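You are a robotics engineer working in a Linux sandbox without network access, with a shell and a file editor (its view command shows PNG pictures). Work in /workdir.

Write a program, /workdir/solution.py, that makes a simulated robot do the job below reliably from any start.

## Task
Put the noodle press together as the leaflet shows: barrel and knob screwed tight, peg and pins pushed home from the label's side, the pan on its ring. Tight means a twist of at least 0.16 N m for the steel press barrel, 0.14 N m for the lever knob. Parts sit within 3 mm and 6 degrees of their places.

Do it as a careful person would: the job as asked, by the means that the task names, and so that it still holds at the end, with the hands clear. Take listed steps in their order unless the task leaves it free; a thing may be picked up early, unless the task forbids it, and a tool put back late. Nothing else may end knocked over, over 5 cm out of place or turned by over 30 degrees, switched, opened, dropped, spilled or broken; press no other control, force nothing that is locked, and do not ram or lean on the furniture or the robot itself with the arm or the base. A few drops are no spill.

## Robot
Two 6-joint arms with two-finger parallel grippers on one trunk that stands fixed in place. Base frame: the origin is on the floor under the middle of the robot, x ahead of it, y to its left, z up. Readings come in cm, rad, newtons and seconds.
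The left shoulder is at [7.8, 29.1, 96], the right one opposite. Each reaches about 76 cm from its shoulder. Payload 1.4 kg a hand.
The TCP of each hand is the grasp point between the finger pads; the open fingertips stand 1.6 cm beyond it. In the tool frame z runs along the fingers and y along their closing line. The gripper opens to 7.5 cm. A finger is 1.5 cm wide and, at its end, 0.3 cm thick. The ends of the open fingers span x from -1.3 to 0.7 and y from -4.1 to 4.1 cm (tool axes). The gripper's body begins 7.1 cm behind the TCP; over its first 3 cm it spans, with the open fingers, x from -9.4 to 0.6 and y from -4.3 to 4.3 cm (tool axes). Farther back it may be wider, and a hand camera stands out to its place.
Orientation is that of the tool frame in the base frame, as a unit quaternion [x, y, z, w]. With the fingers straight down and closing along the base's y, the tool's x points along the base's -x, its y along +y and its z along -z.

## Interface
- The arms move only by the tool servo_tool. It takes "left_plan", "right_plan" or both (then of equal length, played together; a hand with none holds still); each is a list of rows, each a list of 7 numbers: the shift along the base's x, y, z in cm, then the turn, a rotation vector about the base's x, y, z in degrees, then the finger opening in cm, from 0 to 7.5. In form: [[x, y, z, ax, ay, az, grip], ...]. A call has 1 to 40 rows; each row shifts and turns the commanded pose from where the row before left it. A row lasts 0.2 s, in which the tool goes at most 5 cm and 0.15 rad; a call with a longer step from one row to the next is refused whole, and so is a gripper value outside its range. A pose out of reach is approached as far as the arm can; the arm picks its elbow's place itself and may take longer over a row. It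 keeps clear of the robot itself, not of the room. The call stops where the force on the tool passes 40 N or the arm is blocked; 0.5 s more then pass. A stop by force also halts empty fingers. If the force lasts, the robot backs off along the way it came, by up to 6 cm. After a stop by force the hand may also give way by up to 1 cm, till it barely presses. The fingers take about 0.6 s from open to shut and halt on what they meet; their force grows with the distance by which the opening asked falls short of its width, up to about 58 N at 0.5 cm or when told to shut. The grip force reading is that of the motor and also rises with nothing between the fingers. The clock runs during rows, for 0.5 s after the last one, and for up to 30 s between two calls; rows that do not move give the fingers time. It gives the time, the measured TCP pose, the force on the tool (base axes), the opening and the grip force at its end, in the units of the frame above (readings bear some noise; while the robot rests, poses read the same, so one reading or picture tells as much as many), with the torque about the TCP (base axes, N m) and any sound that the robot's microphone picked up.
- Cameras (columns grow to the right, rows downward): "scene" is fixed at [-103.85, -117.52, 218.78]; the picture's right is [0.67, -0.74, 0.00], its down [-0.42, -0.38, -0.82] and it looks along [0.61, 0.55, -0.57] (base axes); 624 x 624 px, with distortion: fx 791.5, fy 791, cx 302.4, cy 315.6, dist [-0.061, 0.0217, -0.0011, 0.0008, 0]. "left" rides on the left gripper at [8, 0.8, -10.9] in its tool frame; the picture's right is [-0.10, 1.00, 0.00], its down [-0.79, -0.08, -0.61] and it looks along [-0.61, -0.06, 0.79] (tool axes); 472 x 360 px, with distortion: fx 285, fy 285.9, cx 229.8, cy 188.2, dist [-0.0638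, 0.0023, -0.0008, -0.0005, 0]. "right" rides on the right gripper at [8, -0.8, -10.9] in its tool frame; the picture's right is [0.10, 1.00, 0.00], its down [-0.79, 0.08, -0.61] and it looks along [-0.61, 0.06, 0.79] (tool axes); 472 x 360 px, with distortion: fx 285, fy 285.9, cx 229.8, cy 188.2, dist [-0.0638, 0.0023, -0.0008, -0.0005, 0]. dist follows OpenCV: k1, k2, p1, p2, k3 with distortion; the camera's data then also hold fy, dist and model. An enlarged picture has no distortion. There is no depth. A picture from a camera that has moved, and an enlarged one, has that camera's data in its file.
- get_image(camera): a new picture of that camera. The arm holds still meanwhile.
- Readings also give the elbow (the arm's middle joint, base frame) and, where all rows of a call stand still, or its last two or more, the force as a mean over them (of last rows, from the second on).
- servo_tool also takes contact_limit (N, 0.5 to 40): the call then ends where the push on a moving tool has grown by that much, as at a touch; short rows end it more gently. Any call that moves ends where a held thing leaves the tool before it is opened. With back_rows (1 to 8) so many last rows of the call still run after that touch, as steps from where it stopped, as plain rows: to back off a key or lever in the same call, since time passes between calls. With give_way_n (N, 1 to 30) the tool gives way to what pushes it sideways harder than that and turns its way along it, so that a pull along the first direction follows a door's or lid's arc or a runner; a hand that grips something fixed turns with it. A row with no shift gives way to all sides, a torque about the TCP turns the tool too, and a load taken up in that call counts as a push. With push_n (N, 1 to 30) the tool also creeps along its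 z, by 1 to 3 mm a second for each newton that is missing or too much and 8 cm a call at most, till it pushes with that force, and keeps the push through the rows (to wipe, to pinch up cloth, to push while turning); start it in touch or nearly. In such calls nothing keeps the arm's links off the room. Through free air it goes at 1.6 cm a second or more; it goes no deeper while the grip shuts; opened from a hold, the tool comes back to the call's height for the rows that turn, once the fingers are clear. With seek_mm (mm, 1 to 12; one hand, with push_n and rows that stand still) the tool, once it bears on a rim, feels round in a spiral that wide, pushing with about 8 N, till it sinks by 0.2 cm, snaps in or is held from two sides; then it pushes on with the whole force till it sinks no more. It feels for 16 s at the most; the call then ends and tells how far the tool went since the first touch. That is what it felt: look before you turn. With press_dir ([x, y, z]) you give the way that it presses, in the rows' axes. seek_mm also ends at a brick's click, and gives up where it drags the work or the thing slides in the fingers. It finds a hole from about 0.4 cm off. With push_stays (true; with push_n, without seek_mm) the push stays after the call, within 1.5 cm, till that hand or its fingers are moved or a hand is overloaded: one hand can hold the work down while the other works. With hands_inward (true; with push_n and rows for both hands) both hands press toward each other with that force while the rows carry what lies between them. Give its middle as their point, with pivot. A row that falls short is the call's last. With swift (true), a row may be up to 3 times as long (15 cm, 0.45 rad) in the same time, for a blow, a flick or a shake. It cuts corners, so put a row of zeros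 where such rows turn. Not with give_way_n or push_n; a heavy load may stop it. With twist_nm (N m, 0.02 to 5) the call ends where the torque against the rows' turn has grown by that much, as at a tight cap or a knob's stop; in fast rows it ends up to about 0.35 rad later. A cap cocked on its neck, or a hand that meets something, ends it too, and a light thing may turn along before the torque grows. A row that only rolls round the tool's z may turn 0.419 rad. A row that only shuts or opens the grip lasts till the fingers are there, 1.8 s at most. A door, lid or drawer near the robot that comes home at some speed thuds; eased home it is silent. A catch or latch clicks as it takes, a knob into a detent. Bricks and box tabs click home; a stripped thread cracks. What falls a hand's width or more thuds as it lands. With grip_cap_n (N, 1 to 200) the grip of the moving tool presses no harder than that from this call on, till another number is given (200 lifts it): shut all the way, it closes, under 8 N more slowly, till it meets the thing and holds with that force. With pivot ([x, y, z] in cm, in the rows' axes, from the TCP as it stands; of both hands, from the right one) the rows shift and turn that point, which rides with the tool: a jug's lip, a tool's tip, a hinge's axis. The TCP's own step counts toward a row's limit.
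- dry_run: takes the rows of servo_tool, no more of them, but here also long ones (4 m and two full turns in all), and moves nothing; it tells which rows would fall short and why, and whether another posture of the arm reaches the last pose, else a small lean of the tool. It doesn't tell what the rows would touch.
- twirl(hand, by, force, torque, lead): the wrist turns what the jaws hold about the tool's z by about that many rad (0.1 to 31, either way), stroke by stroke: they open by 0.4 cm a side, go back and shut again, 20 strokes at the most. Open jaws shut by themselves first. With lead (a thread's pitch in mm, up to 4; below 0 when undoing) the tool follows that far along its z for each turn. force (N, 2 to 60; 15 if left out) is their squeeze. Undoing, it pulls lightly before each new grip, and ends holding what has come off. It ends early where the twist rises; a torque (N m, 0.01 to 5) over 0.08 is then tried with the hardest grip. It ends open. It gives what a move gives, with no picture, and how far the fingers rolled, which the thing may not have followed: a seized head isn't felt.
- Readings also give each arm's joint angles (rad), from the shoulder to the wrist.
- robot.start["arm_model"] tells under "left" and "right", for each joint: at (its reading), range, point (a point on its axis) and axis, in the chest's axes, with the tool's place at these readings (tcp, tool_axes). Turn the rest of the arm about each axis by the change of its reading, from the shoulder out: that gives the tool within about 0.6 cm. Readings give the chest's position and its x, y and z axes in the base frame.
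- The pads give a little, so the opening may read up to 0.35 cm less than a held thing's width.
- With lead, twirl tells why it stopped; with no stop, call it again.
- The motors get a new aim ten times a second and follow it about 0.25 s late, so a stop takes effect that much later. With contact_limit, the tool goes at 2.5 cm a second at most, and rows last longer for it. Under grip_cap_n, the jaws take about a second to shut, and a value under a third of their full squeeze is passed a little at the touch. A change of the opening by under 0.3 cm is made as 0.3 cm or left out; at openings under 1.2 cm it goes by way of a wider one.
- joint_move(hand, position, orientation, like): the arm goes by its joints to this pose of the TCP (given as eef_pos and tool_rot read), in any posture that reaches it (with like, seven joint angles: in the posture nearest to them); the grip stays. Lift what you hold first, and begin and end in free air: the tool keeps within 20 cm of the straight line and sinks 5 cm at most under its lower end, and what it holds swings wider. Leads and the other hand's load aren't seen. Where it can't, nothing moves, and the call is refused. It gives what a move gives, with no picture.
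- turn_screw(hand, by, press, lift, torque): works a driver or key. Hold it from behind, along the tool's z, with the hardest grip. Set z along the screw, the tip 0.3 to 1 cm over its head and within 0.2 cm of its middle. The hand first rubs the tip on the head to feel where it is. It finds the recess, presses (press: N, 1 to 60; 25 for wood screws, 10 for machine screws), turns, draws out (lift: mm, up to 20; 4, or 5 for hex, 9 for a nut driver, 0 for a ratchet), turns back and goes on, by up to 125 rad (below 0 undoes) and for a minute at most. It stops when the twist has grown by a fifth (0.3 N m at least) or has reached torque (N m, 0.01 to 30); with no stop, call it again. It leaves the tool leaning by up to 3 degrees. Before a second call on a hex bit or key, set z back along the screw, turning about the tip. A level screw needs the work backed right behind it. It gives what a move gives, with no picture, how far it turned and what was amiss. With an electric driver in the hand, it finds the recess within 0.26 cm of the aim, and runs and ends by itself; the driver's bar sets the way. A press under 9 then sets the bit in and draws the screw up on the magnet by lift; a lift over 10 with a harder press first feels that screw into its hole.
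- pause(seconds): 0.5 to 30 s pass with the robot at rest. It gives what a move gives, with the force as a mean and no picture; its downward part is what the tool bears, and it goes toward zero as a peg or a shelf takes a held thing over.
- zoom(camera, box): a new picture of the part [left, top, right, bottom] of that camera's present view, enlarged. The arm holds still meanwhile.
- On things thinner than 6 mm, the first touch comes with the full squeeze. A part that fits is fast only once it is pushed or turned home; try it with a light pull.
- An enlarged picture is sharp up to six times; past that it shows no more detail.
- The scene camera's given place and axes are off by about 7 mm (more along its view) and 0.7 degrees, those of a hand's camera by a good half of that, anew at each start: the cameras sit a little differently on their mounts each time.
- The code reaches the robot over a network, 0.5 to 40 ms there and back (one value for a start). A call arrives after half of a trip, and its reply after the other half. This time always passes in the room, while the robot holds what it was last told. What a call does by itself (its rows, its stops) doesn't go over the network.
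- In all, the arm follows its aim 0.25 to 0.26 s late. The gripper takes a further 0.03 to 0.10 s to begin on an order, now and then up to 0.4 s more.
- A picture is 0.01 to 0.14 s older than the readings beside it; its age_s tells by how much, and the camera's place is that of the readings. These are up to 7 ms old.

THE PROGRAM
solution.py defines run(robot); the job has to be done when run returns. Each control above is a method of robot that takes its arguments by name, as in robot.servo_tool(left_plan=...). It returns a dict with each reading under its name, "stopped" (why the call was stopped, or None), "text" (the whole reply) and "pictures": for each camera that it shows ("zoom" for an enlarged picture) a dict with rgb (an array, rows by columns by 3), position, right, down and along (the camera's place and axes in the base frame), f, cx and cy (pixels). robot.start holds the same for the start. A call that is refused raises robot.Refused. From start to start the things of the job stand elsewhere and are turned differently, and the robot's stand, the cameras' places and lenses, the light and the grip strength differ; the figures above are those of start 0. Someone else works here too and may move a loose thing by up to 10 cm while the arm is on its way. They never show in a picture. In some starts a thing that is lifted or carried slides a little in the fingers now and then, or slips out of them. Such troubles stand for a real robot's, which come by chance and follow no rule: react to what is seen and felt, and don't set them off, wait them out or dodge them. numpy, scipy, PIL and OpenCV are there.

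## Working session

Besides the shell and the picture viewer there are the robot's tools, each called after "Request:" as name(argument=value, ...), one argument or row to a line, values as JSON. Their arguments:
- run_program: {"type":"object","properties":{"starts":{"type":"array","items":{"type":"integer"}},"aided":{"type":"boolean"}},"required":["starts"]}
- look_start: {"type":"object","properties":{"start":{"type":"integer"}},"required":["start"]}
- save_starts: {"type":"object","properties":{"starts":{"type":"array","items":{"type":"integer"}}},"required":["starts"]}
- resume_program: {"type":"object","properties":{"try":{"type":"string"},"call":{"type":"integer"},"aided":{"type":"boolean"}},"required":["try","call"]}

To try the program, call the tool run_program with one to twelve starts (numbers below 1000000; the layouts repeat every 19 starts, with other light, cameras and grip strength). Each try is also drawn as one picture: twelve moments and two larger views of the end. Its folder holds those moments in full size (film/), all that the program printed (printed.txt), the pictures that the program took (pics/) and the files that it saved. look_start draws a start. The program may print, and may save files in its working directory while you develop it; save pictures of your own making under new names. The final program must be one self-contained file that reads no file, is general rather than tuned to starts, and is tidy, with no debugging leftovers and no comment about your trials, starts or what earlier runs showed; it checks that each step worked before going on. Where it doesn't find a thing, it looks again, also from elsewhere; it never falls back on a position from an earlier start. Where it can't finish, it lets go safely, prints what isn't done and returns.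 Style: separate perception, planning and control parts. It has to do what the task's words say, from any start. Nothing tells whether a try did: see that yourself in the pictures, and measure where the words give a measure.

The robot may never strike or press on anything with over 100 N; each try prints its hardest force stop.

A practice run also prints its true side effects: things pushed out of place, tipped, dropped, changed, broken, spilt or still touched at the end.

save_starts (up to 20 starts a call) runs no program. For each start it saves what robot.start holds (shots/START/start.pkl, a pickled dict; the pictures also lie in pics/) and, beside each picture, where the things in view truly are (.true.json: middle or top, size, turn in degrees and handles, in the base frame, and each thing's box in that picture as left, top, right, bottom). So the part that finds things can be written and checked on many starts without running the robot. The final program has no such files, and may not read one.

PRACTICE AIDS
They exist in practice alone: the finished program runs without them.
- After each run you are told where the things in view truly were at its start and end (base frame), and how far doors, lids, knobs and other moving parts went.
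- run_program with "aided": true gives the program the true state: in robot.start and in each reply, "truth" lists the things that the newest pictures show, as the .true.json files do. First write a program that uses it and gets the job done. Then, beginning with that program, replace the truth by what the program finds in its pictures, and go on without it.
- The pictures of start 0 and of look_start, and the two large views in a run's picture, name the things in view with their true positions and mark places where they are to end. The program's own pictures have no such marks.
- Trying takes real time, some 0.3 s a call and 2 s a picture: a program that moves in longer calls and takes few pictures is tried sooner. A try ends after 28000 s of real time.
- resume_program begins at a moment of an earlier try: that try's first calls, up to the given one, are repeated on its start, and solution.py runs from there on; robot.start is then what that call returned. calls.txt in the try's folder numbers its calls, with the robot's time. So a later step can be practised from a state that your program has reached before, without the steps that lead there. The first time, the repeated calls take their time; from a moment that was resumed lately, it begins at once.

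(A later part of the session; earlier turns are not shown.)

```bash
JOINT_HIGH = np.array([3.019, 2.059, 3.054, 1.536, 3.107, 2.059])
SHOULDER, UPPER_ARM, FOREARM, ELBOW_OFFSET, WRIST_LINK = 2.0, 26.4, 24.5, 6.0, 7.4
TOOL_AHEAD, TOOL_ASIDE = 16.63, 4.4


def arm_base(hand):
    return np.array([6.0, 30.0 * SIDE[hand], 96.0])


def linkage(hand, q):
    """Tool poses and the points of the arm (shoulder, elbow, wrist hinge, wrist) for joint angles."""
    q, side = np.asarray(q, float), SIDE[hand]
    swing = -side * q[..., 0]
    out = np.stack([np.cos(swing), np.sin(swing), 0 * swing], -1)
    across = np.stack([-np.sin(swing), np.cos(swing), 0 * swing], -1)
    pitch = np.cumsum(q[..., 1:4], -1)[..., None]
    ahead = out[..., None, :] * np.sin(pitch) + Z * np.cos(pitch)
    below = out[..., None, :] * np.cos(pitch) - Z * np.sin(pitch)
    shoulder = arm_base(hand) + SHOULDER * out
    elbow = shoulder + UPPER_ARM * ahead[..., 0, :]
    hinge = elbow + FOREARM * ahead[..., 1, :] - ELBOW_OFFSET * below[..., 1, :]
    wrist = hinge + WRIST_LINK * ahead[..., 2, :]
    sway, roll = q[..., 4:5], -side * q[..., 5:6]
    z = ahead[..., 2, :] * np.sin(sway) - side * across * np.cos(sway)
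    x0 = below[..., 2, :]
    y0 = across * np.sin(sway) + side * ahead[..., 2, :] * np.cos(sway)
    x, y = x0 * np.cos(roll) + y0 * np.sin(roll), y0 * np.cos(roll) - x0 * np.sin(roll)
    tool = np.zeros(q.shape[:-1] + (4, 4))
    tool[..., :3, :] = np.stack([x, y, z, wrist + TOOL_AHEAD * z + TOOL_ASIDE * x], -1)
    tool[..., 3, 3] = 1
    return tool, dict(shoulder=shoulder, elbow=elbow, hinge=hinge, wrist=wrist,
                      across=across, sway_axis=x0, elbow_back=-below[..., 1, :])


def forward(hand, q):
    return linkage(hand, q)[0]


def inverse(hand, tool):
    """Joint angles for tool poses; NaN where a pose is out of reach."""
    side = SIDE[hand]
    x, z, p = tool[..., :3, 0], tool[..., :3, 2], tool[..., :3, 3]
    wrist = p - TOOL_AHEAD * z - TOOL_ASIDE * x - arm_base(hand)
    swing = np.arctan2(wrist[..., 1], wrist[..., 0])
    c, s = np.cos(swing), np.sin(swing)
    pitch = (np.arctan2(z[..., 0] * c + z[..., 1] * s, z[..., 2]) + 0.5) % (2 * np.pi) - 0.5
    sway = np.arccos(np.clip(side * (z[..., 0] * s - z[..., 1] * c), -1, 1))
    out = np.hypot(wrist[..., 0], wrist[..., 1]) - SHOULDER - WRIST_LINK * np.sin(pitch)
    up = wrist[..., 2] - WRIST_LINK * np.cos(pitch)
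    lower = np.hypot(FOREARM, ELBOW_OFFSET)
    k = (out ** 2 + up ** 2 - UPPER_ARM ** 2 - lower ** 2) / (2 * UPPER_ARM * lower)
    bend = np.arccos(np.where(np.abs(k) < 1, k, np.nan))
    lift = np.arctan2(out, up) - np.arctan2(lower * np.sin(bend), UPPER_ARM + lower * np.cos(bend))
    elbow = bend + np.arctan2(ELBOW_OFFSET, FOREARM)
    x0 = np.stack([np.cos(pitch) * c, np.cos(pitch) * s, -np.sin(pitch)], -1)
    roll = -side * np.arctan2((np.cross(x0, x) * z).sum(-1), (x0 * x).sum(-1))
    return np.stack([-side * swing, lift, elbow, pitch - lift - elbow, sway, roll], -1)


def joint_room(q):
    """How far joint angles are from their ends, a stretched elbow and a folded wrist."""
    low, high = np.maximum(JOINT_LOW, [-9, -9, 0.5, -9, 0.3, -9]), np.minimum(JOINT_HIGH, [9, 9, 9, 9, 2.84, 9])
    return np.nan_to_num(np.minimum(q - low, high - q), nan=-1.0).min(-1)


def joint_sag(hand, q):
    """How far the links bend beyond the motors' readings under the arm's own weight."""
    tool, at = linkage(hand, q)
    weights = [(12.0, (at["shoulder"] + at["elbow"]) / 2), (10.0, (at["elbow"] + at["hinge"]) / 2),
               (9.0, at["wrist"]), (7.0, tool[..., :3, :] @ np.array([-4, 0, -9, 1.0]))]
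    joints = [(at["shoulder"], at["across"], 0.04), (at["elbow"], at["across"], 0.08), (at["hinge"], at["across"], 0.4),
              (at["wrist"], -SIDE[hand] * at["sway_axis"], 0.6)]
    sag = np.zeros(np.shape(q))
    for j, (point, axis, give) in enumerate(joints):
        lever = sum(w * (c - point) for w, c in weights[j:]) / 100
        sag[..., j + 1] = give * DEG * (lever[..., 0] * axis[..., 1] - lever[..., 1] * axis[..., 0])
    return sag


FINGER_BALLS = np.array([(x, r, z, r) for z, r, xs in [
    (1.42, 0.18, (-0.7, 0, 0.57)), (0.75, 0.27, (-1.35, -0.45, 0.48)), (0.0, 0.4, (-1.95, -0.8, 0.35)),
    (-1.0, 0.6, (-2.7, -1.3, 0.15)), (-2.2, 0.83, (-3.6, -1.9, -0.1)), (-3.5, 1.15, (-4.5, -2.5, -0.4)),
    (-5.2, 1.45, (-8.0, -5.5, -3.0, -0.7))] for x in xs])
HAND_BALLS = np.array(
    [(x, y, -7.0, 1.5) for x in (-8.0, -4.4, -0.8) for y in (-3.8, -1.3, 1.3, 3.8)]
    + [(-4.4, 0, z, 3.1) for z in (-10, -13.5, -17)] + [(-8.2, 0, -9.5, 2.0)]
    + [(x, 0, -11.6, 1.0) for x in (0.5, 3, 5.5)] + [(8.7, 0, -11.6, 2.2)])


def hand_balls(width):
    """Balls (x, y, z, radius) that cover the gripper and its camera, in the tool frame."""
    finger = FINGER_BALLS + (0, width / 2, 0, 0)
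    return np.vstack([finger, finger * (1, -1, 1, 1), HAND_BALLS])


def arm_balls(hand, q, riding):
    """Centres and radii of balls that cover the arm, after those that ride on the tool."""
    tool, at = linkage(hand, q)
    crank = at["elbow"] + ELBOW_OFFSET * at["elbow_back"]
    links = [(at["wrist"] - d * at["sway_axis"], 3.7) for d in (5.5, 8.5)] + [(at["hinge"], 4.8)]
    links += [(crank + t * (at["hinge"] - crank), 3.9) for t in (0.8, 0.6, 0.4, 0.2)] + [(crank, 5.0), (at["elbow"], 5.5)]
    links += [(at["shoulder"] + t * (at["elbow"] - at["shoulder"]), 4.5) for t in (0.75, 0.5, 0.25, 0.0)]
    carried = riding[:, :3] @ np.swapaxes(tool[..., :3, :3], -1, -2) + tool[..., None, :3, 3]
    return (np.concatenate([carried, np.stack([c for c, _ in links], -2)], -2),
            np.r_[riding[:, 3], [r for _, r in links]])
EOF
cat > src/c_vision.py <<'EOF'


# ======================================================================================
# Perception 1: fitting the models' edges to pictures
# ======================================================================================

class Unknown:
    """A vector that the pictures are to tell, with a normal prior around zero."""

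    def __init__(self, spread):
        self.spread = np.array(spread, float)
        self.value = np.zeros(len(self.spread))


def spread6(shifts, turns):
    """Spreads of a pose from cm and degrees, each a number or one per axis."""
    return np.r_[np.broadcast_to(shifts, 3), np.broadcast_to(turns, 3) * DEG]


class Calibration:
    """What lies between an arm's readings and the true poses of its tool and camera."""

    PLAY = np.array([0.14, 0.06, 0.02, 0.03, 0.03, 0.05]) * DEG

    def __init__(self, hand):
        self.hand = hand
        self.offsets = Unknown(np.array([1.2, 1.5, 1.5, 2.5, 2.5, 2.5]) * DEG)
        self.mount = Unknown(spread6(0.35, 0.3))

    def true_joints(self, read, strain=0.0):
        return read + self.offsets.value + joint_sag(self.hand, read) - self.PLAY * strain

    def read_joints(self, true, strain=0.0):
        return 2 * true - self.true_joints(true, strain)


class Stance:
    """An arm as it stands at one moment."""

    def __init__(self, calibration, read, strain, width):
        self.calibration, self.hand, self.width = calibration, calibration.hand, width
        self.bent = calibration.true_joints(read, strain) - calibration.offsets.value
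        self.slack = Unknown(spread6(0.05, 0.1))
        self.unknowns = [calibration.offsets, self.slack]

    def joints(self):
        return self.bent + self.calibration.offsets.value

    def pose(self):
        return forward(self.hand, self.joints()) @ twist(self.slack.value)


class Body:
    """A thing of the job. It stands in the room or rides on a carrier: the stand or a hand."""

    def __init__(self, kind, pivot, spread, rest=None):
        self.kind, self.shape = kind, SHAPES[kind]
        self.put(pivot, spread, rest)

    def put(self, pivot, spread, rest=None, carrier=None):
        """Believe it at carrier * pivot * rest, give or take the spread about the pivot."""
        self.carrier, self.pivot, self.error = carrier, pivot, Unknown(spread)
        self.rest = np.eye(4) if rest is None else rest

    def loosen(self, spread):
        self.put(self.pivot @ twist(self.error.value), spread, self.rest, self.carrier)

    def local(self):
        return self.pivot @ twist(self.error.value) @ self.rest

    def chain(self, picture=None):
        """The carriers, a hand taken as it stood when the picture was made."""
        if self.carrier is None:
            return []
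        if isinstance(self.carrier, Body):
            return [self.carrier]
        return [picture.stances[self.carrier.hand] if picture else self.carrier.stance()]

    def pose(self, picture=None):
        chain = self.chain(picture)
        return chain[0].pose() @ self.local() if chain else self.local()

    @property
    def unknowns(self):
        return [self.error]

    def middle(self):
        return apply(self.pose(), self.shape.middle)


class Picture:
    """A pinhole picture, with the arms' stances at its moment."""

    def __init__(self, data, camera, stances, mount, tool_read=None):
        self.camera, self.stances, self.mount = camera, stances, mount
        self.focal = np.array([data["f"], data.get("fy") or data["f"]], float)
        self.centre = np.array([data["cx"], data["cy"]], float) + PIXEL_SHIFT
        self.rgb = np.ascontiguousarray(data["rgb"][..., :3])
        if data.get("dist") is not None:
            self.rgb = cv2.undistort(self.rgb, self.intrinsics(), np.array(data["dist"], float))
        self.size = np.array(self.rgb.shape[1::-1])
        u, _, v = np.linalg.svd(np.array([data["right"], data["down"], data["along"]], float).T)
        self.given = frame(u @ v, data["position"])
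        self.stance = stances.get(camera)
        self.unknowns = [mount]
        if self.stance:
            self.given = inv(tool_read) @ self.given
            self.unknowns += self.stance.unknowns
            self.gripper = gripper_shape(self.stance.width)
        self._tones = None

    def intrinsics(self):
        return np.array([[self.focal[0], 0, self.centre[0]], [0, self.focal[1], self.centre[1]], [0, 0, 1]])

    def pose(self):
        mounted = self.given @ twist(self.mount.value)
        return self.stance.pose() @ mounted if self.stance else mounted

    def view_of(self, body):
        return inv(self.pose()) @ body.pose(self)

    def project(self, points):
        return points[..., :2] / np.maximum(points[..., 2:], 1e-3) * self.focal + self.centre

    def tones(self):
        """Brightness and two colour differences; colour counts more, as shadows leave it alone."""
        if self._tones is None:
            mix = np.array([[0.33, 0.34, 0.33], [1.1, -1.1, 0], [-0.35, -0.35, 0.7]], np.float32)
            self._tones = cv2.GaussianBlur(cv2.transform(self.rgb.astype(np.float32), mix), (0, 0), 0.8)
        return self._tones

    def contrast(self, pixels, normals, reach):
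        """Along each normal, from -reach to reach: where the edges are and how strong, 0 to 1."""
        steps = np.arange(-reach - 2, reach + 3)
        line = pixels[:, None] + steps[:, None] * normals[:, None]
        profile = 0
        for aside in (-2, 0, 2):
            at = (line + aside * normals[:, None, ::-1] * (-1, 1)).astype(np.float32)
            profile = profile + cv2.remap(self.tones(), at, None, cv2.INTER_LINEAR, borderMode=cv2.BORDER_REPLICATE) / 3
        slope = norm(profile[:, 2:] - profile[:, :-2]) / 2
        before, here, after = slope[:, :-2], slope[:, 1:-1], slope[:, 2:]
        peak = (here > before) & (here >= after)
        places = steps[2:-2] + np.where(peak, 0.5 * (before - after) / np.minimum(before - 2 * here + after, -1e-6), 0)
        strength = np.maximum(here / (profile[:, 2:-2, 0] + 50) - 0.008, 0) * peak
        return places, strength / (strength + 0.025)

    def blocked(self, points, bodies):
        """Which points (camera frame) the robot or the given bodies hide."""
        hidden = np.zeros(len(points), bool)
        pose = self.pose()
        rays = points / norm(points)[:, None]
        solids = [(b.shape, inv(pose) @ b.pose(self)) for b in bodies]
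        if self.stance:
            solids.append((self.gripper, inv(pose) @ self.stance.pose()))
        for shape, view in solids:
            middle = apply(view, shape.middle)
            near = ~hidden & (middle @ middle - (rays @ middle) ** 2 < (shape.radius + 0.2) ** 2)
            if near.any():
                back = inv(view)
                hidden[near] = shape.hides(back[:3, 3], apply(back, points[near]), 0.06)
        for hand, stance in self.stances.items():
            if hand != self.camera:
                centres, radii = arm_balls(hand, stance.joints(), hand_balls(stance.width))
                centres = apply(inv(pose), centres)
                along = np.clip(rays @ centres.T, 0, norm(points)[:, None])
                gaps = (centres ** 2).sum(1) - 2 * along * (rays @ centres.T) + along ** 2
                hidden |= (gaps < (1.15 * radii + 0.1) ** 2).any(1)
        return hidden


PIXEL_SHIFT = 0.0


def outline(picture, shape, view, others, most=350):
    """Evenly spread edge points of a shape that are in view: model points and image normals."""
    eye = inv(view)[:3, 3]
    points, tangents = shape.edges(eye)
    seen = apply(view, points)
    pixels = picture.project(seen)
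    along = picture.project(seen + Shape.STEP * tangents @ view[:3, :3].T) - pixels
    share = norm(along) / 3 * ((seen[:, 2] > 2) & (pixels > 5).all(1) & (pixels < picture.size - 6).all(1))
    share *= min(1.0, 2 * most / max(np.minimum(share, 1).sum(), 1))
    keep = np.flatnonzero(np.arange(len(points)) * 0.6180339887 % 1 < share)
    keep = keep[~shape.hides(eye, points[keep], -0.03)]
    keep = keep[~picture.blocked(seen[keep], others)]
    return points[keep], along[keep][:, ::-1] * (1, -1) / norm(along[keep])[:, None]


def edge_gradients(picture, view, points, normals):
    """Places of points along their normals, and how a twist of the body changes them."""
    seen = apply(view, points)
    pull = normals * picture.focal / seen[:, 2:]
    pull = np.c_[pull, -(pull * seen[:, :2]).sum(1) / seen[:, 2]] @ view[:3, :3]
    return (picture.project(seen) * normals).sum(1), np.c_[pull, np.cross(points, pull)]


def search_edges(strength, effect):
    """Cross-entropy search for the standard-normal error that lays most points on edges."""
    _, sizes, axes = np.linalg.svd(effect, full_matrices=False)
    sizes = sizes / np.sqrt(len(effect))
    axes = axes[sizes > 0.6]
    if not len(axes):
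        return np.zeros(effect.shape[1])
    effect = (effect @ axes.T).astype(np.float32)
    reach, rows = strength.shape[1] // 2, np.arange(len(effect))[:, None]
    random = np.random.default_rng(0)
    tries, scale = random.normal(size=(3000, len(axes))) * 1.3, np.full(len(axes), 0.6)
    for blur in np.geomspace(max(sizes[0] / 6, 1.0), 0.8, 5):
        field = np.zeros_like(strength, np.float32)
        for k in range(-int(2.5 * blur), int(2.5 * blur) + 1):
            np.maximum(field, np.roll(strength, k, 1) * np.exp(-0.5 * (k / blur) ** 2), out=field)
        field[:, [0, -1]] = field.mean()
        places = np.clip((effect @ tries.T.astype(np.float32) + reach + 0.5).astype(int), 0, 2 * reach)
        score = field[rows, places].mean(0) - 0.004 * (tries ** 2).sum(1)
        best = tries[np.argsort(-score)[:25]]
        scale = np.minimum(0.75 * scale, 1.5 * blur / sizes[:len(axes)])
        tries = np.vstack([best, np.repeat(best, 36, 0) + random.normal(size=(900, len(axes))) * scale])
    return best[0] @ axes


class Match:
    """The edges of one body in one picture, found within a covariance of its expected view."""

    def __init__(self, picture, body, covariance, others):
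        self.picture, self.body = picture, body
        self.quality, self.count = 0.0, 0
        expected = picture.view_of(body)
        root = np.linalg.cholesky(covariance + np.diag(spread6(0.02, 0.1) ** 2))
        error = np.zeros(6)
        for stage, width in enumerate((None, 2.5, 1.2)):
            view = expected @ twist(root @ error)
            if stage < 2:
                points, normals = outline(picture, body.shape, view, others, 150 if stage == 0 else 350)
            if len(points) < 12:
                return
            places, effect = edge_gradients(picture, view, points, normals)
            effect = effect @ root
            reach = int(np.clip(3 * norm(effect).mean() + 4, 6, 110)) if stage == 0 else 7
            offsets, strength = picture.contrast(picture.project(apply(view, points)), normals, reach)
            if stage == 0:
                error = search_edges(strength, effect)
                continue
            step, rows = np.zeros(6), np.arange(len(points))
            for tolerance in (width, 0.75 * width, 0.6 * width):
                fit = strength * np.exp(-0.5 * ((offsets - (effect @ step)[:, None]) / tolerance) ** 2)
                pick = fit.argmax(1)
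                weights, found = fit[rows, pick], offsets[rows, pick]
                step = np.linalg.solve(effect.T @ (effect * weights[:, None]) + np.eye(6),
                                       effect.T @ (weights * found) - error)
            error = error + step
        self.view, self.count = expected @ twist(root @ error), len(points)
        self.points, self.normals, self.places = points, normals, places + found
        self.weights = strength[rows, pick] * (np.abs(found - effect @ step) < 2.5)
        self.quality = self.agreement(self.view)

    def agreement(self, view=None):
        """The share of the edges in view that the picture bears out, 0 to 1."""
        view = self.picture.view_of(self.body) if view is None else view
        misses = self.places - edge_gradients(self.picture, view, self.points, self.normals)[0]
        return float((self.weights * np.exp(-0.5 * (misses / 1.3) ** 2)).mean())


class Adjustment:
    """Least squares over some unknowns, from any number of matches."""

    def __init__(self, unknowns):
        self.unknowns = list(dict.fromkeys(unknowns))
        ends = np.cumsum([len(u.value) for u in self.unknowns])
        self.starts = {u: end - len(u.value) for u, end in zip(self.unknowns, ends)}
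        self.prior = np.concatenate([u.spread for u in self.unknowns]) ** -2.0
        self.covariance = np.diag(1 / self.prior)

    def effect(self, picture, body):
        """The body's view, the columns that bear on it, and their effect as twists of the body."""
        view = picture.view_of(body)
        back, columns, twists = inv(view), [], []
        involved = picture.unknowns + body.unknowns + [u for c in body.chain(picture) for u in c.unknowns]
        for unknown in dict.fromkeys(involved):
            for i in range(len(unknown.value) if unknown in self.starts else 0):
                unknown.value[i] += 1e-5
                d = (back @ picture.view_of(body)) * 1e5
                unknown.value[i] -= 1e-5
                columns.append(self.starts[unknown] + i)
                twists.append([d[0, 3], d[1, 3], d[2, 3], d[2, 1], d[0, 2], d[1, 0]])
        return view, np.array(columns, int), np.array(twists).reshape(-1, 6).T

    def match(self, picture, body, bodies, inflate=1.0):
        _, columns, effect = self.effect(picture, body)
        covariance = effect @ self.covariance[np.ix_(columns, columns)] @ effect.T
        return Match(picture, body, covariance * inflate ** 2, [b for b in bodies if b is not body])

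    def solve(self, matches, tolerances=(20, 6, 2.5, 1.2, 1.0), rounds=2):
        for _ in range(rounds):
            terms = []
            for m in matches:
                view, columns, effect = self.effect(m.picture, m.body)
                places, gradients = edge_gradients(m.picture, view, m.points, m.normals)
                terms.append((columns, gradients @ effect, m.places - places, m.weights * min(1.0, 100 / m.count)))
            values = np.concatenate([u.value for u in self.unknowns])
            step = np.zeros(len(values))
            for tolerance in tolerances:
                information, pull = np.diag(self.prior), -self.prior * values
                for columns, gradients, misses, weights in terms:
                    weights = weights / (1 + ((misses - gradients @ step[columns]) / tolerance) ** 2) ** 1.5
                    information[np.ix_(columns, columns)] += gradients.T @ (gradients * weights[:, None])
                    pull[columns] += gradients.T @ (weights * misses)
                step = np.linalg.solve(information, pull)
            for unknown, start in self.starts.items():
                unknown.value += step[start:start + len(unknown.value)]
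            tolerances = tolerances[-3:]
        self.covariance = np.linalg.inv(information)


def fit(pictures, targets, bodies, also=(), rounds=2):
    """Fit the targets' poses to the pictures; gives each target's (quality, number of edge points)."""
    slack = [s.slack for p in pictures for s in p.stances.values()]
    adjustment = Adjustment([b.error for b in targets] + slack + list(also))
    for inflate in (1.0, 3.0, 3.0)[:rounds]:
        matches = [adjustment.match(p, b, bodies, inflate) for p in pictures for b in targets]
        matches = [m for m in matches if m.count]
        adjustment.solve([m for m in matches if m.quality > 0.2])
    result = {}
    for body in targets:
        own = [m for m in matches if m.body is body]
        count = sum(m.count for m in own)
        result[body] = (sum(m.agreement() * m.count for m in own) / max(count, 1), count)
    return result
EOF
cat > dev/lib.py <<'EOF'
"""load the src parts as one namespace for offline work"""
import glob,pickle,os,time
for _f in sorted(glob.glob('/workdir/src/*.py')): exec(compile(open(_f).read(),_f,'exec'))
np.set_printoptions(precision=3, suppress=True, linewidth=170)
def reading(r,h): return frame(Rotation.from_quat(r[h+'_tool_rot']).as_matrix(), r[h+'_eef_pos'])
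def draw(pic,bodies,im=None,col=(0,255,255),k=1,others=None):
    im=cv2.resize(pic.rgb,None,fx=k,fy=k,interpolation=cv2.INTER_CUBIC) if im is None else im
    for b in bodies:
        v=pic.view_of(b); P,n=outline(pic,b.shape,v,[o for o in (others or bodies) if o is not b],600)
        for u in pic.project(apply(v,P)): cv2.circle(im,tuple(np.round(((u+.5)*k-.5)*16).astype(int)),8,col,-1,cv2.LINE_AA,4)
    return im
def save(ims,out='/tmp/m.png',cols=4):
    H=max(i.shape[0] for i in ims); W=max(i.shape[1] for i in ims)
    ims=[np.pad(i,((0,H-i.shape[0]),(0,W-i.shape[1]),(0,0))) for i in ims]; cols=min(cols,len(ims))
    while len(ims)%cols: ims.append(ims[0]*0)
    cv2.imwrite(out,np.vstack([np.hstack(ims[i:i+cols]) for i in range(0,len(ims),cols)])[...,::-1])
EOF
cat > /tmp/c4.py <<'EOF'
exec(open('/workdir/dev/lib.py').read())
import sys; sys.path.insert(0,'dev'); import kin
q=np.array([.3,.4,1.5,.7,1.2,.8])
for h in HANDS: print(np.abs(forward(h,q)-kin.fk(h,q)).max(), np.abs(inverse(h,forward(h,q))-q).max(), joint_sag(h,q)/DEG)
B=np.array([.006,.019,.017,.015,.016,.013]); OUT={}
for s in (17,2,12):
    st,out=pickle.load(open(f'runs/010_start{s}/cal.pkl','rb'))
    stand=Body('stand',on_bench(st['centre'][0]+1,st['centre'][1]-1,st['yaw']*DEG+.05),spread6((1.5,1.5,.01),(.01,.01,4)))
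    cal={h:Calibration(h) for h in HANDS}; pics=[]
    for h,cmd,r,p in out:
        T=reading(r,h); q=inverse(h,T); sn=Stance(cal[h],q,np.clip((inverse(h,cmd)-q)/B*2,-1,1),7.5)
        pics.append(Picture(p,h,{h:sn},cal[h].mount,T))
    use=pics[0:30:3]+pics[30::3]; t=time.time()
    A=Adjustment([stand.error]+[u for p in use for u in p.unknowns]); M=[]
    for p in use:
        m=A.match(p,stand,[],1.5)
        if m.quality>.3: M.append(m); A.solve(M,rounds=1)
        print(round(m.quality,2),end=' ')
    M=[A.match(p,stand,[],3) for p in use]; A.solve(M); print('t',round(time.time()-t,1))
    print(np.array([m.agreement() for m in M]).round(2)); sd=np.sqrt(np.diag(A.covariance))
    print('stand',stand.pose()[:2,3],yaw_of(stand.pose())/DEG,st['centre'],st['yaw'])
    for h in HANDS:
        print(h,cal[h].offsets.value/DEG,cal[h].mount.value[:3],cal[h].mount.value[3:]/DEG,'sd',sd[A.starts[cal[h].mount]:][:3])
    # held-out pictures: how far off is the stand as seen
    E=[]
    for p in pics:
        if p in use: continue
        m=Match(p,stand,np.diag(spread6(.3,.5)**2),[]); E.append(apply(inv(p.view_of(stand))@m.view,[0,0,11])-[0,0,11])
    print('held out rms',np.sqrt((np.array(E)**2).mean(0)),'max',np.abs(E).max(0))
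    A=Adjustment([stand.error]+[u for p in pics for u in p.unknowns]); A.covariance*=1e-3; M=[A.match(p,stand,[],3) for p in pics]; A.solve(M)
    for h in HANDS: print(h,cal[h].offsets.value/DEG,cal[h].mount.value[:3],cal[h].mount.value[3:]/DEG)
    OUT[s]=([(p.camera,p.rgb,p.focal,p.centre,p.given@twist(p.mount.value),p.view_of(stand)) for p in pics])
pickle.dump(OUT,open('/tmp/calout.pkl','wb'))
EOF
python3 /tmp/c4.py
```

```text
dict_keys(['stopped', 'text', 'time', 'left_eef_pos', 'left_tool_rot', 'left_contact_force', 'left_mean force', 'left_torque', 'left_grip_width', 'left_finger_force', 'left_joint angles', 'left_elbow', 'right_eef_pos', 'right_tool_rot', 'right_contact_force', 'right_mean force', 'right_torque', 'right_grip_width', 'right_finger_force', 'right_joint angles', 'right_elbow', "left joints allow a turn about the tool's z of", 'chest position', 'chest axes', 'truth'])
6, -5.2, 1.9]
right_mean force: [1.77, -4.53, 2.08]
right_torque: [0.01, -0.01, -0.05]
right_grip_width: 7.5
right_finger_force: 0.0
right_joint angles: [-1.288, 0.115, 0.0, 1.635, 1.401, 1.576, 0.021]
right_elbow: [7.41, -34.82, 122.19]
left joints allow a turn about the tool's z of: [3.665, -0.349]
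chest position: [0.0, -0.0, 96.02]
chest axes: [[1.0, 0.0, 0.0], [0.0, 1.0, 0.0], [0.0, 0.0, 1.0]]
4.263256414560601e-14 4.440892098500626e-16 [0.    0.376 0.49  0.339 0.109 0.   ]
4.263256414560601e-14 4.440892098500626e-16 [0.    0.376 0.49  0.339 0.109 0.   ]
0.52 0.68 0.73 0.71 0.69 0.71 0.73 0.71 0.68 0.68 0.7 0.68 0.73 0.74 0.72 0.68 0.7 0.61 0.63 0.71 t 1.3
[0.7  0.67 0.71 0.71 0.69 0.7  0.72 0.71 0.68 0.67 0.69 0.67 0.73 0.74 0.72 0.67 0.7  0.61 0.63 0.7 ]
stand [51.201  7.034] -105.40889209065473 [51.9, 7.3, 83.9] -105.0
left [-0.189 -0.276 -0.216  1.519 -0.946 -0.163] [ 0.036  0.139 -0.1  ] [ 0.077 -0.066 -0.054] sd [0.08  0.07  0.065]
right [ 0.326 -0.293 -0.117  1.689  1.767 -0.276] [ 0.228  0.202 -0.022] [-0.244 -0.152 -0.168] sd [0.076 0.054 0.065]
held out rms [0.067 0.052 0.072] max [0.186 0.119 0.226]
left [-0.272 -0.341 -0.148  1.564 -0.95  -0.233] [-0.005  0.136 -0.106] [ 0.083 -0.025 -0.016]
right [ 0.41  -0.225 -0.282  1.788  1.801 -0.226] [0.229 0.216 0.002] [-0.193 -0.09  -0.11 ]
0.51 0.44 0.45 0.47 0.41 0.55 0.43 0.46 0.35 0.43 0.41 0.42 0.29 0.52 0.35 0.25 0.46 0.3 0.31 0.41 t 1.1
[0.52 0.49 0.42 0.45 0.4  0.55 0.43 0.43 0.35 0.43 0.4  0.4  0.28 0.45 0.35 0.24 0.45 0.29 0.31 0.41]
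stand [54.463  7.613] 78.60766723895333 [55.0, 10.3, 83.9] 77.0
left [-1.769 -1.127  0.238 -0.458  1.178 -3.731] [0.154 0.143 0.252] [-0.088 -0.115 -0.047] sd [0.083 0.106 0.118]
right [ 1.569 -0.103 -1.078 -2.066  1.173  0.907] [-0.143 -0.208  0.024] [-0.213 -0.001  0.047] sd [0.08  0.062 0.083]
held out rms [0.384 0.078 0.187] max [0.963 0.253 0.479]
left [-1.796 -0.686 -0.457 -0.227  1.295 -3.95 ] [0.106 0.146 0.312] [-0.132 -0.104 -0.022]
right [ 1.308  0.197 -1.335 -2.257  0.836  0.956] [-0.152 -0.247  0.166] [-0.145 -0.013  0.038]
0.71 0.71 0.68 0.69 0.74 0.67 0.71 0.69 0.66 0.69 0.71 0.61 0.66 0.69 0.69 0.71 0.69 0.76 0.74 0.65 t 1.2
[0.71 0.7  0.68 0.68 0.74 0.67 0.71 0.69 0.67 0.68 0.71 0.62 0.66 0.68 0.68 0.71 0.67 0.75 0.74 0.64]
stand [50.533 17.85 ] -90.44913203849752 [50.5, 18.0, 83.9] -90.0
left [-0.391 -0.112 -0.999  0.64  -0.822  1.39 ] [-0.337  0.405 -0.121] [0.451 0.066 0.097] sd [0.075 0.064 0.084]
right [-1.355 -0.08  -0.177  0.982 -1.641  1.994] [-0.096 -0.23   0.673] [-0.231 -0.176 -0.081] sd [0.076 0.062 0.069]
held out rms [0.083 0.06  0.058] max [0.211 0.159 0.128]
left [-0.216 -0.066 -1.145  0.723 -0.812  1.491] [-0.367  0.366 -0.09 ] [0.437 0.094 0.127]
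right [-1.412 -0.277  0.019  0.99  -1.636  2.015] [-0.108 -0.247  0.658] [-0.218 -0.15  -0.052]
```

```bash
cd /workdir && ls -la . src dev runs | head -120
```

```text
.:
total 44
drwxr-xr-x  8 agent agent 4096 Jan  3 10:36 .
drwxr-xr-x 22 root  root  4096 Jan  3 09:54 ..
drwxr-xr-x  2 agent agent 4096 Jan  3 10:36 dev
drwxr-xr-x  2 agent agent 4096 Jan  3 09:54 pics
drwxr-xr-x 16 agent agent 4096 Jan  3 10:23 runs
drwxr-xr-x 21 agent agent 4096 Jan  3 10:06 shots
-rw-r--r--  1 agent agent 4749 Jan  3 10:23 solution.py
drwxr-xr-x  2 agent agent 4096 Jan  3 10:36 src
drwxr-xr-x  3 agent agent 4096 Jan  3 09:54 start0

dev:
total 93700
drwxr-xr-x 2 agent agent     4096 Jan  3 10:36 .
drwxr-xr-x 8 agent agent     4096 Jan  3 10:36 ..
-rw-r--r-- 1 agent agent     1331 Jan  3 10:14 base.py
-rw-r--r-- 1 agent agent     1390 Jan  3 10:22 base2.py
-rw-r--r-- 1 agent agent 92702257 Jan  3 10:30 cal.pkl
-rw-r--r-- 1 agent agent     5262 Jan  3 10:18 geo.py
-rw-r--r-- 1 agent agent     2285 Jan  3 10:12 kin.py
-rw-r--r-- 1 agent agent  3195408 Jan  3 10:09 leaflet.png
-rw-r--r-- 1 agent agent     1111 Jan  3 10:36 lib.py
-rw-r--r-- 1 agent agent     1480 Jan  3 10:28 models0.py
-rw-r--r-- 1 agent agent     5147 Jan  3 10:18 shapefit.py

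runs:
total 64
drwxr-xr-x 16 agent agent 4096 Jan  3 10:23 .
drwxr-xr-x  8 agent agent 4096 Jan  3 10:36 ..
drwxr-xr-x  4 agent agent 4096 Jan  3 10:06 002_start0
drwxr-xr-x  4 agent agent 4096 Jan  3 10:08 003_start0
drwxr-xr-x  4 agent agent 4096 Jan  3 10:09 004_start15
drwxr-xr-x  4 agent agent 4096 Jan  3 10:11 005_start0
drwxr-xr-x  4 agent agent 4096 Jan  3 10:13 006_start12
drwxr-xr-x  4 agent agent 4096 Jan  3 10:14 006_start16
drwxr-xr-x  4 agent agent 4096 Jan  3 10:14 006_start17
drwxr-xr-x  4 agent agent 4096 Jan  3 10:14 006_start2
drwxr-xr-x  4 agent agent 4096 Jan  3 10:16 007_start0
drwxr-xr-x  4 agent agent 4096 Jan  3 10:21 008_start17
drwxr-xr-x  4 agent agent 4096 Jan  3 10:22 009_start17
drwxr-xr-x  4 agent agent 4096 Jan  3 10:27 010_start12
drwxr-xr-x  4 agent agent 4096 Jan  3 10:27 010_start17
drwxr-xr-x  4 agent agent 4096 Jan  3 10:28 010_start2

src:
total 44
drwxr-xr-x 2 agent agent  4096 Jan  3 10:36 .
drwxr-xr-x 8 agent agent  4096 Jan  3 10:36 ..
-rw-r--r-- 1 agent agent 10523 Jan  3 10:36 a_geometry.py
-rw-r--r-- 1 agent agent  5936 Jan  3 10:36 b_kinematics.py
-rw-r--r-- 1 agent agent 15877 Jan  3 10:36 c_vision.py
```

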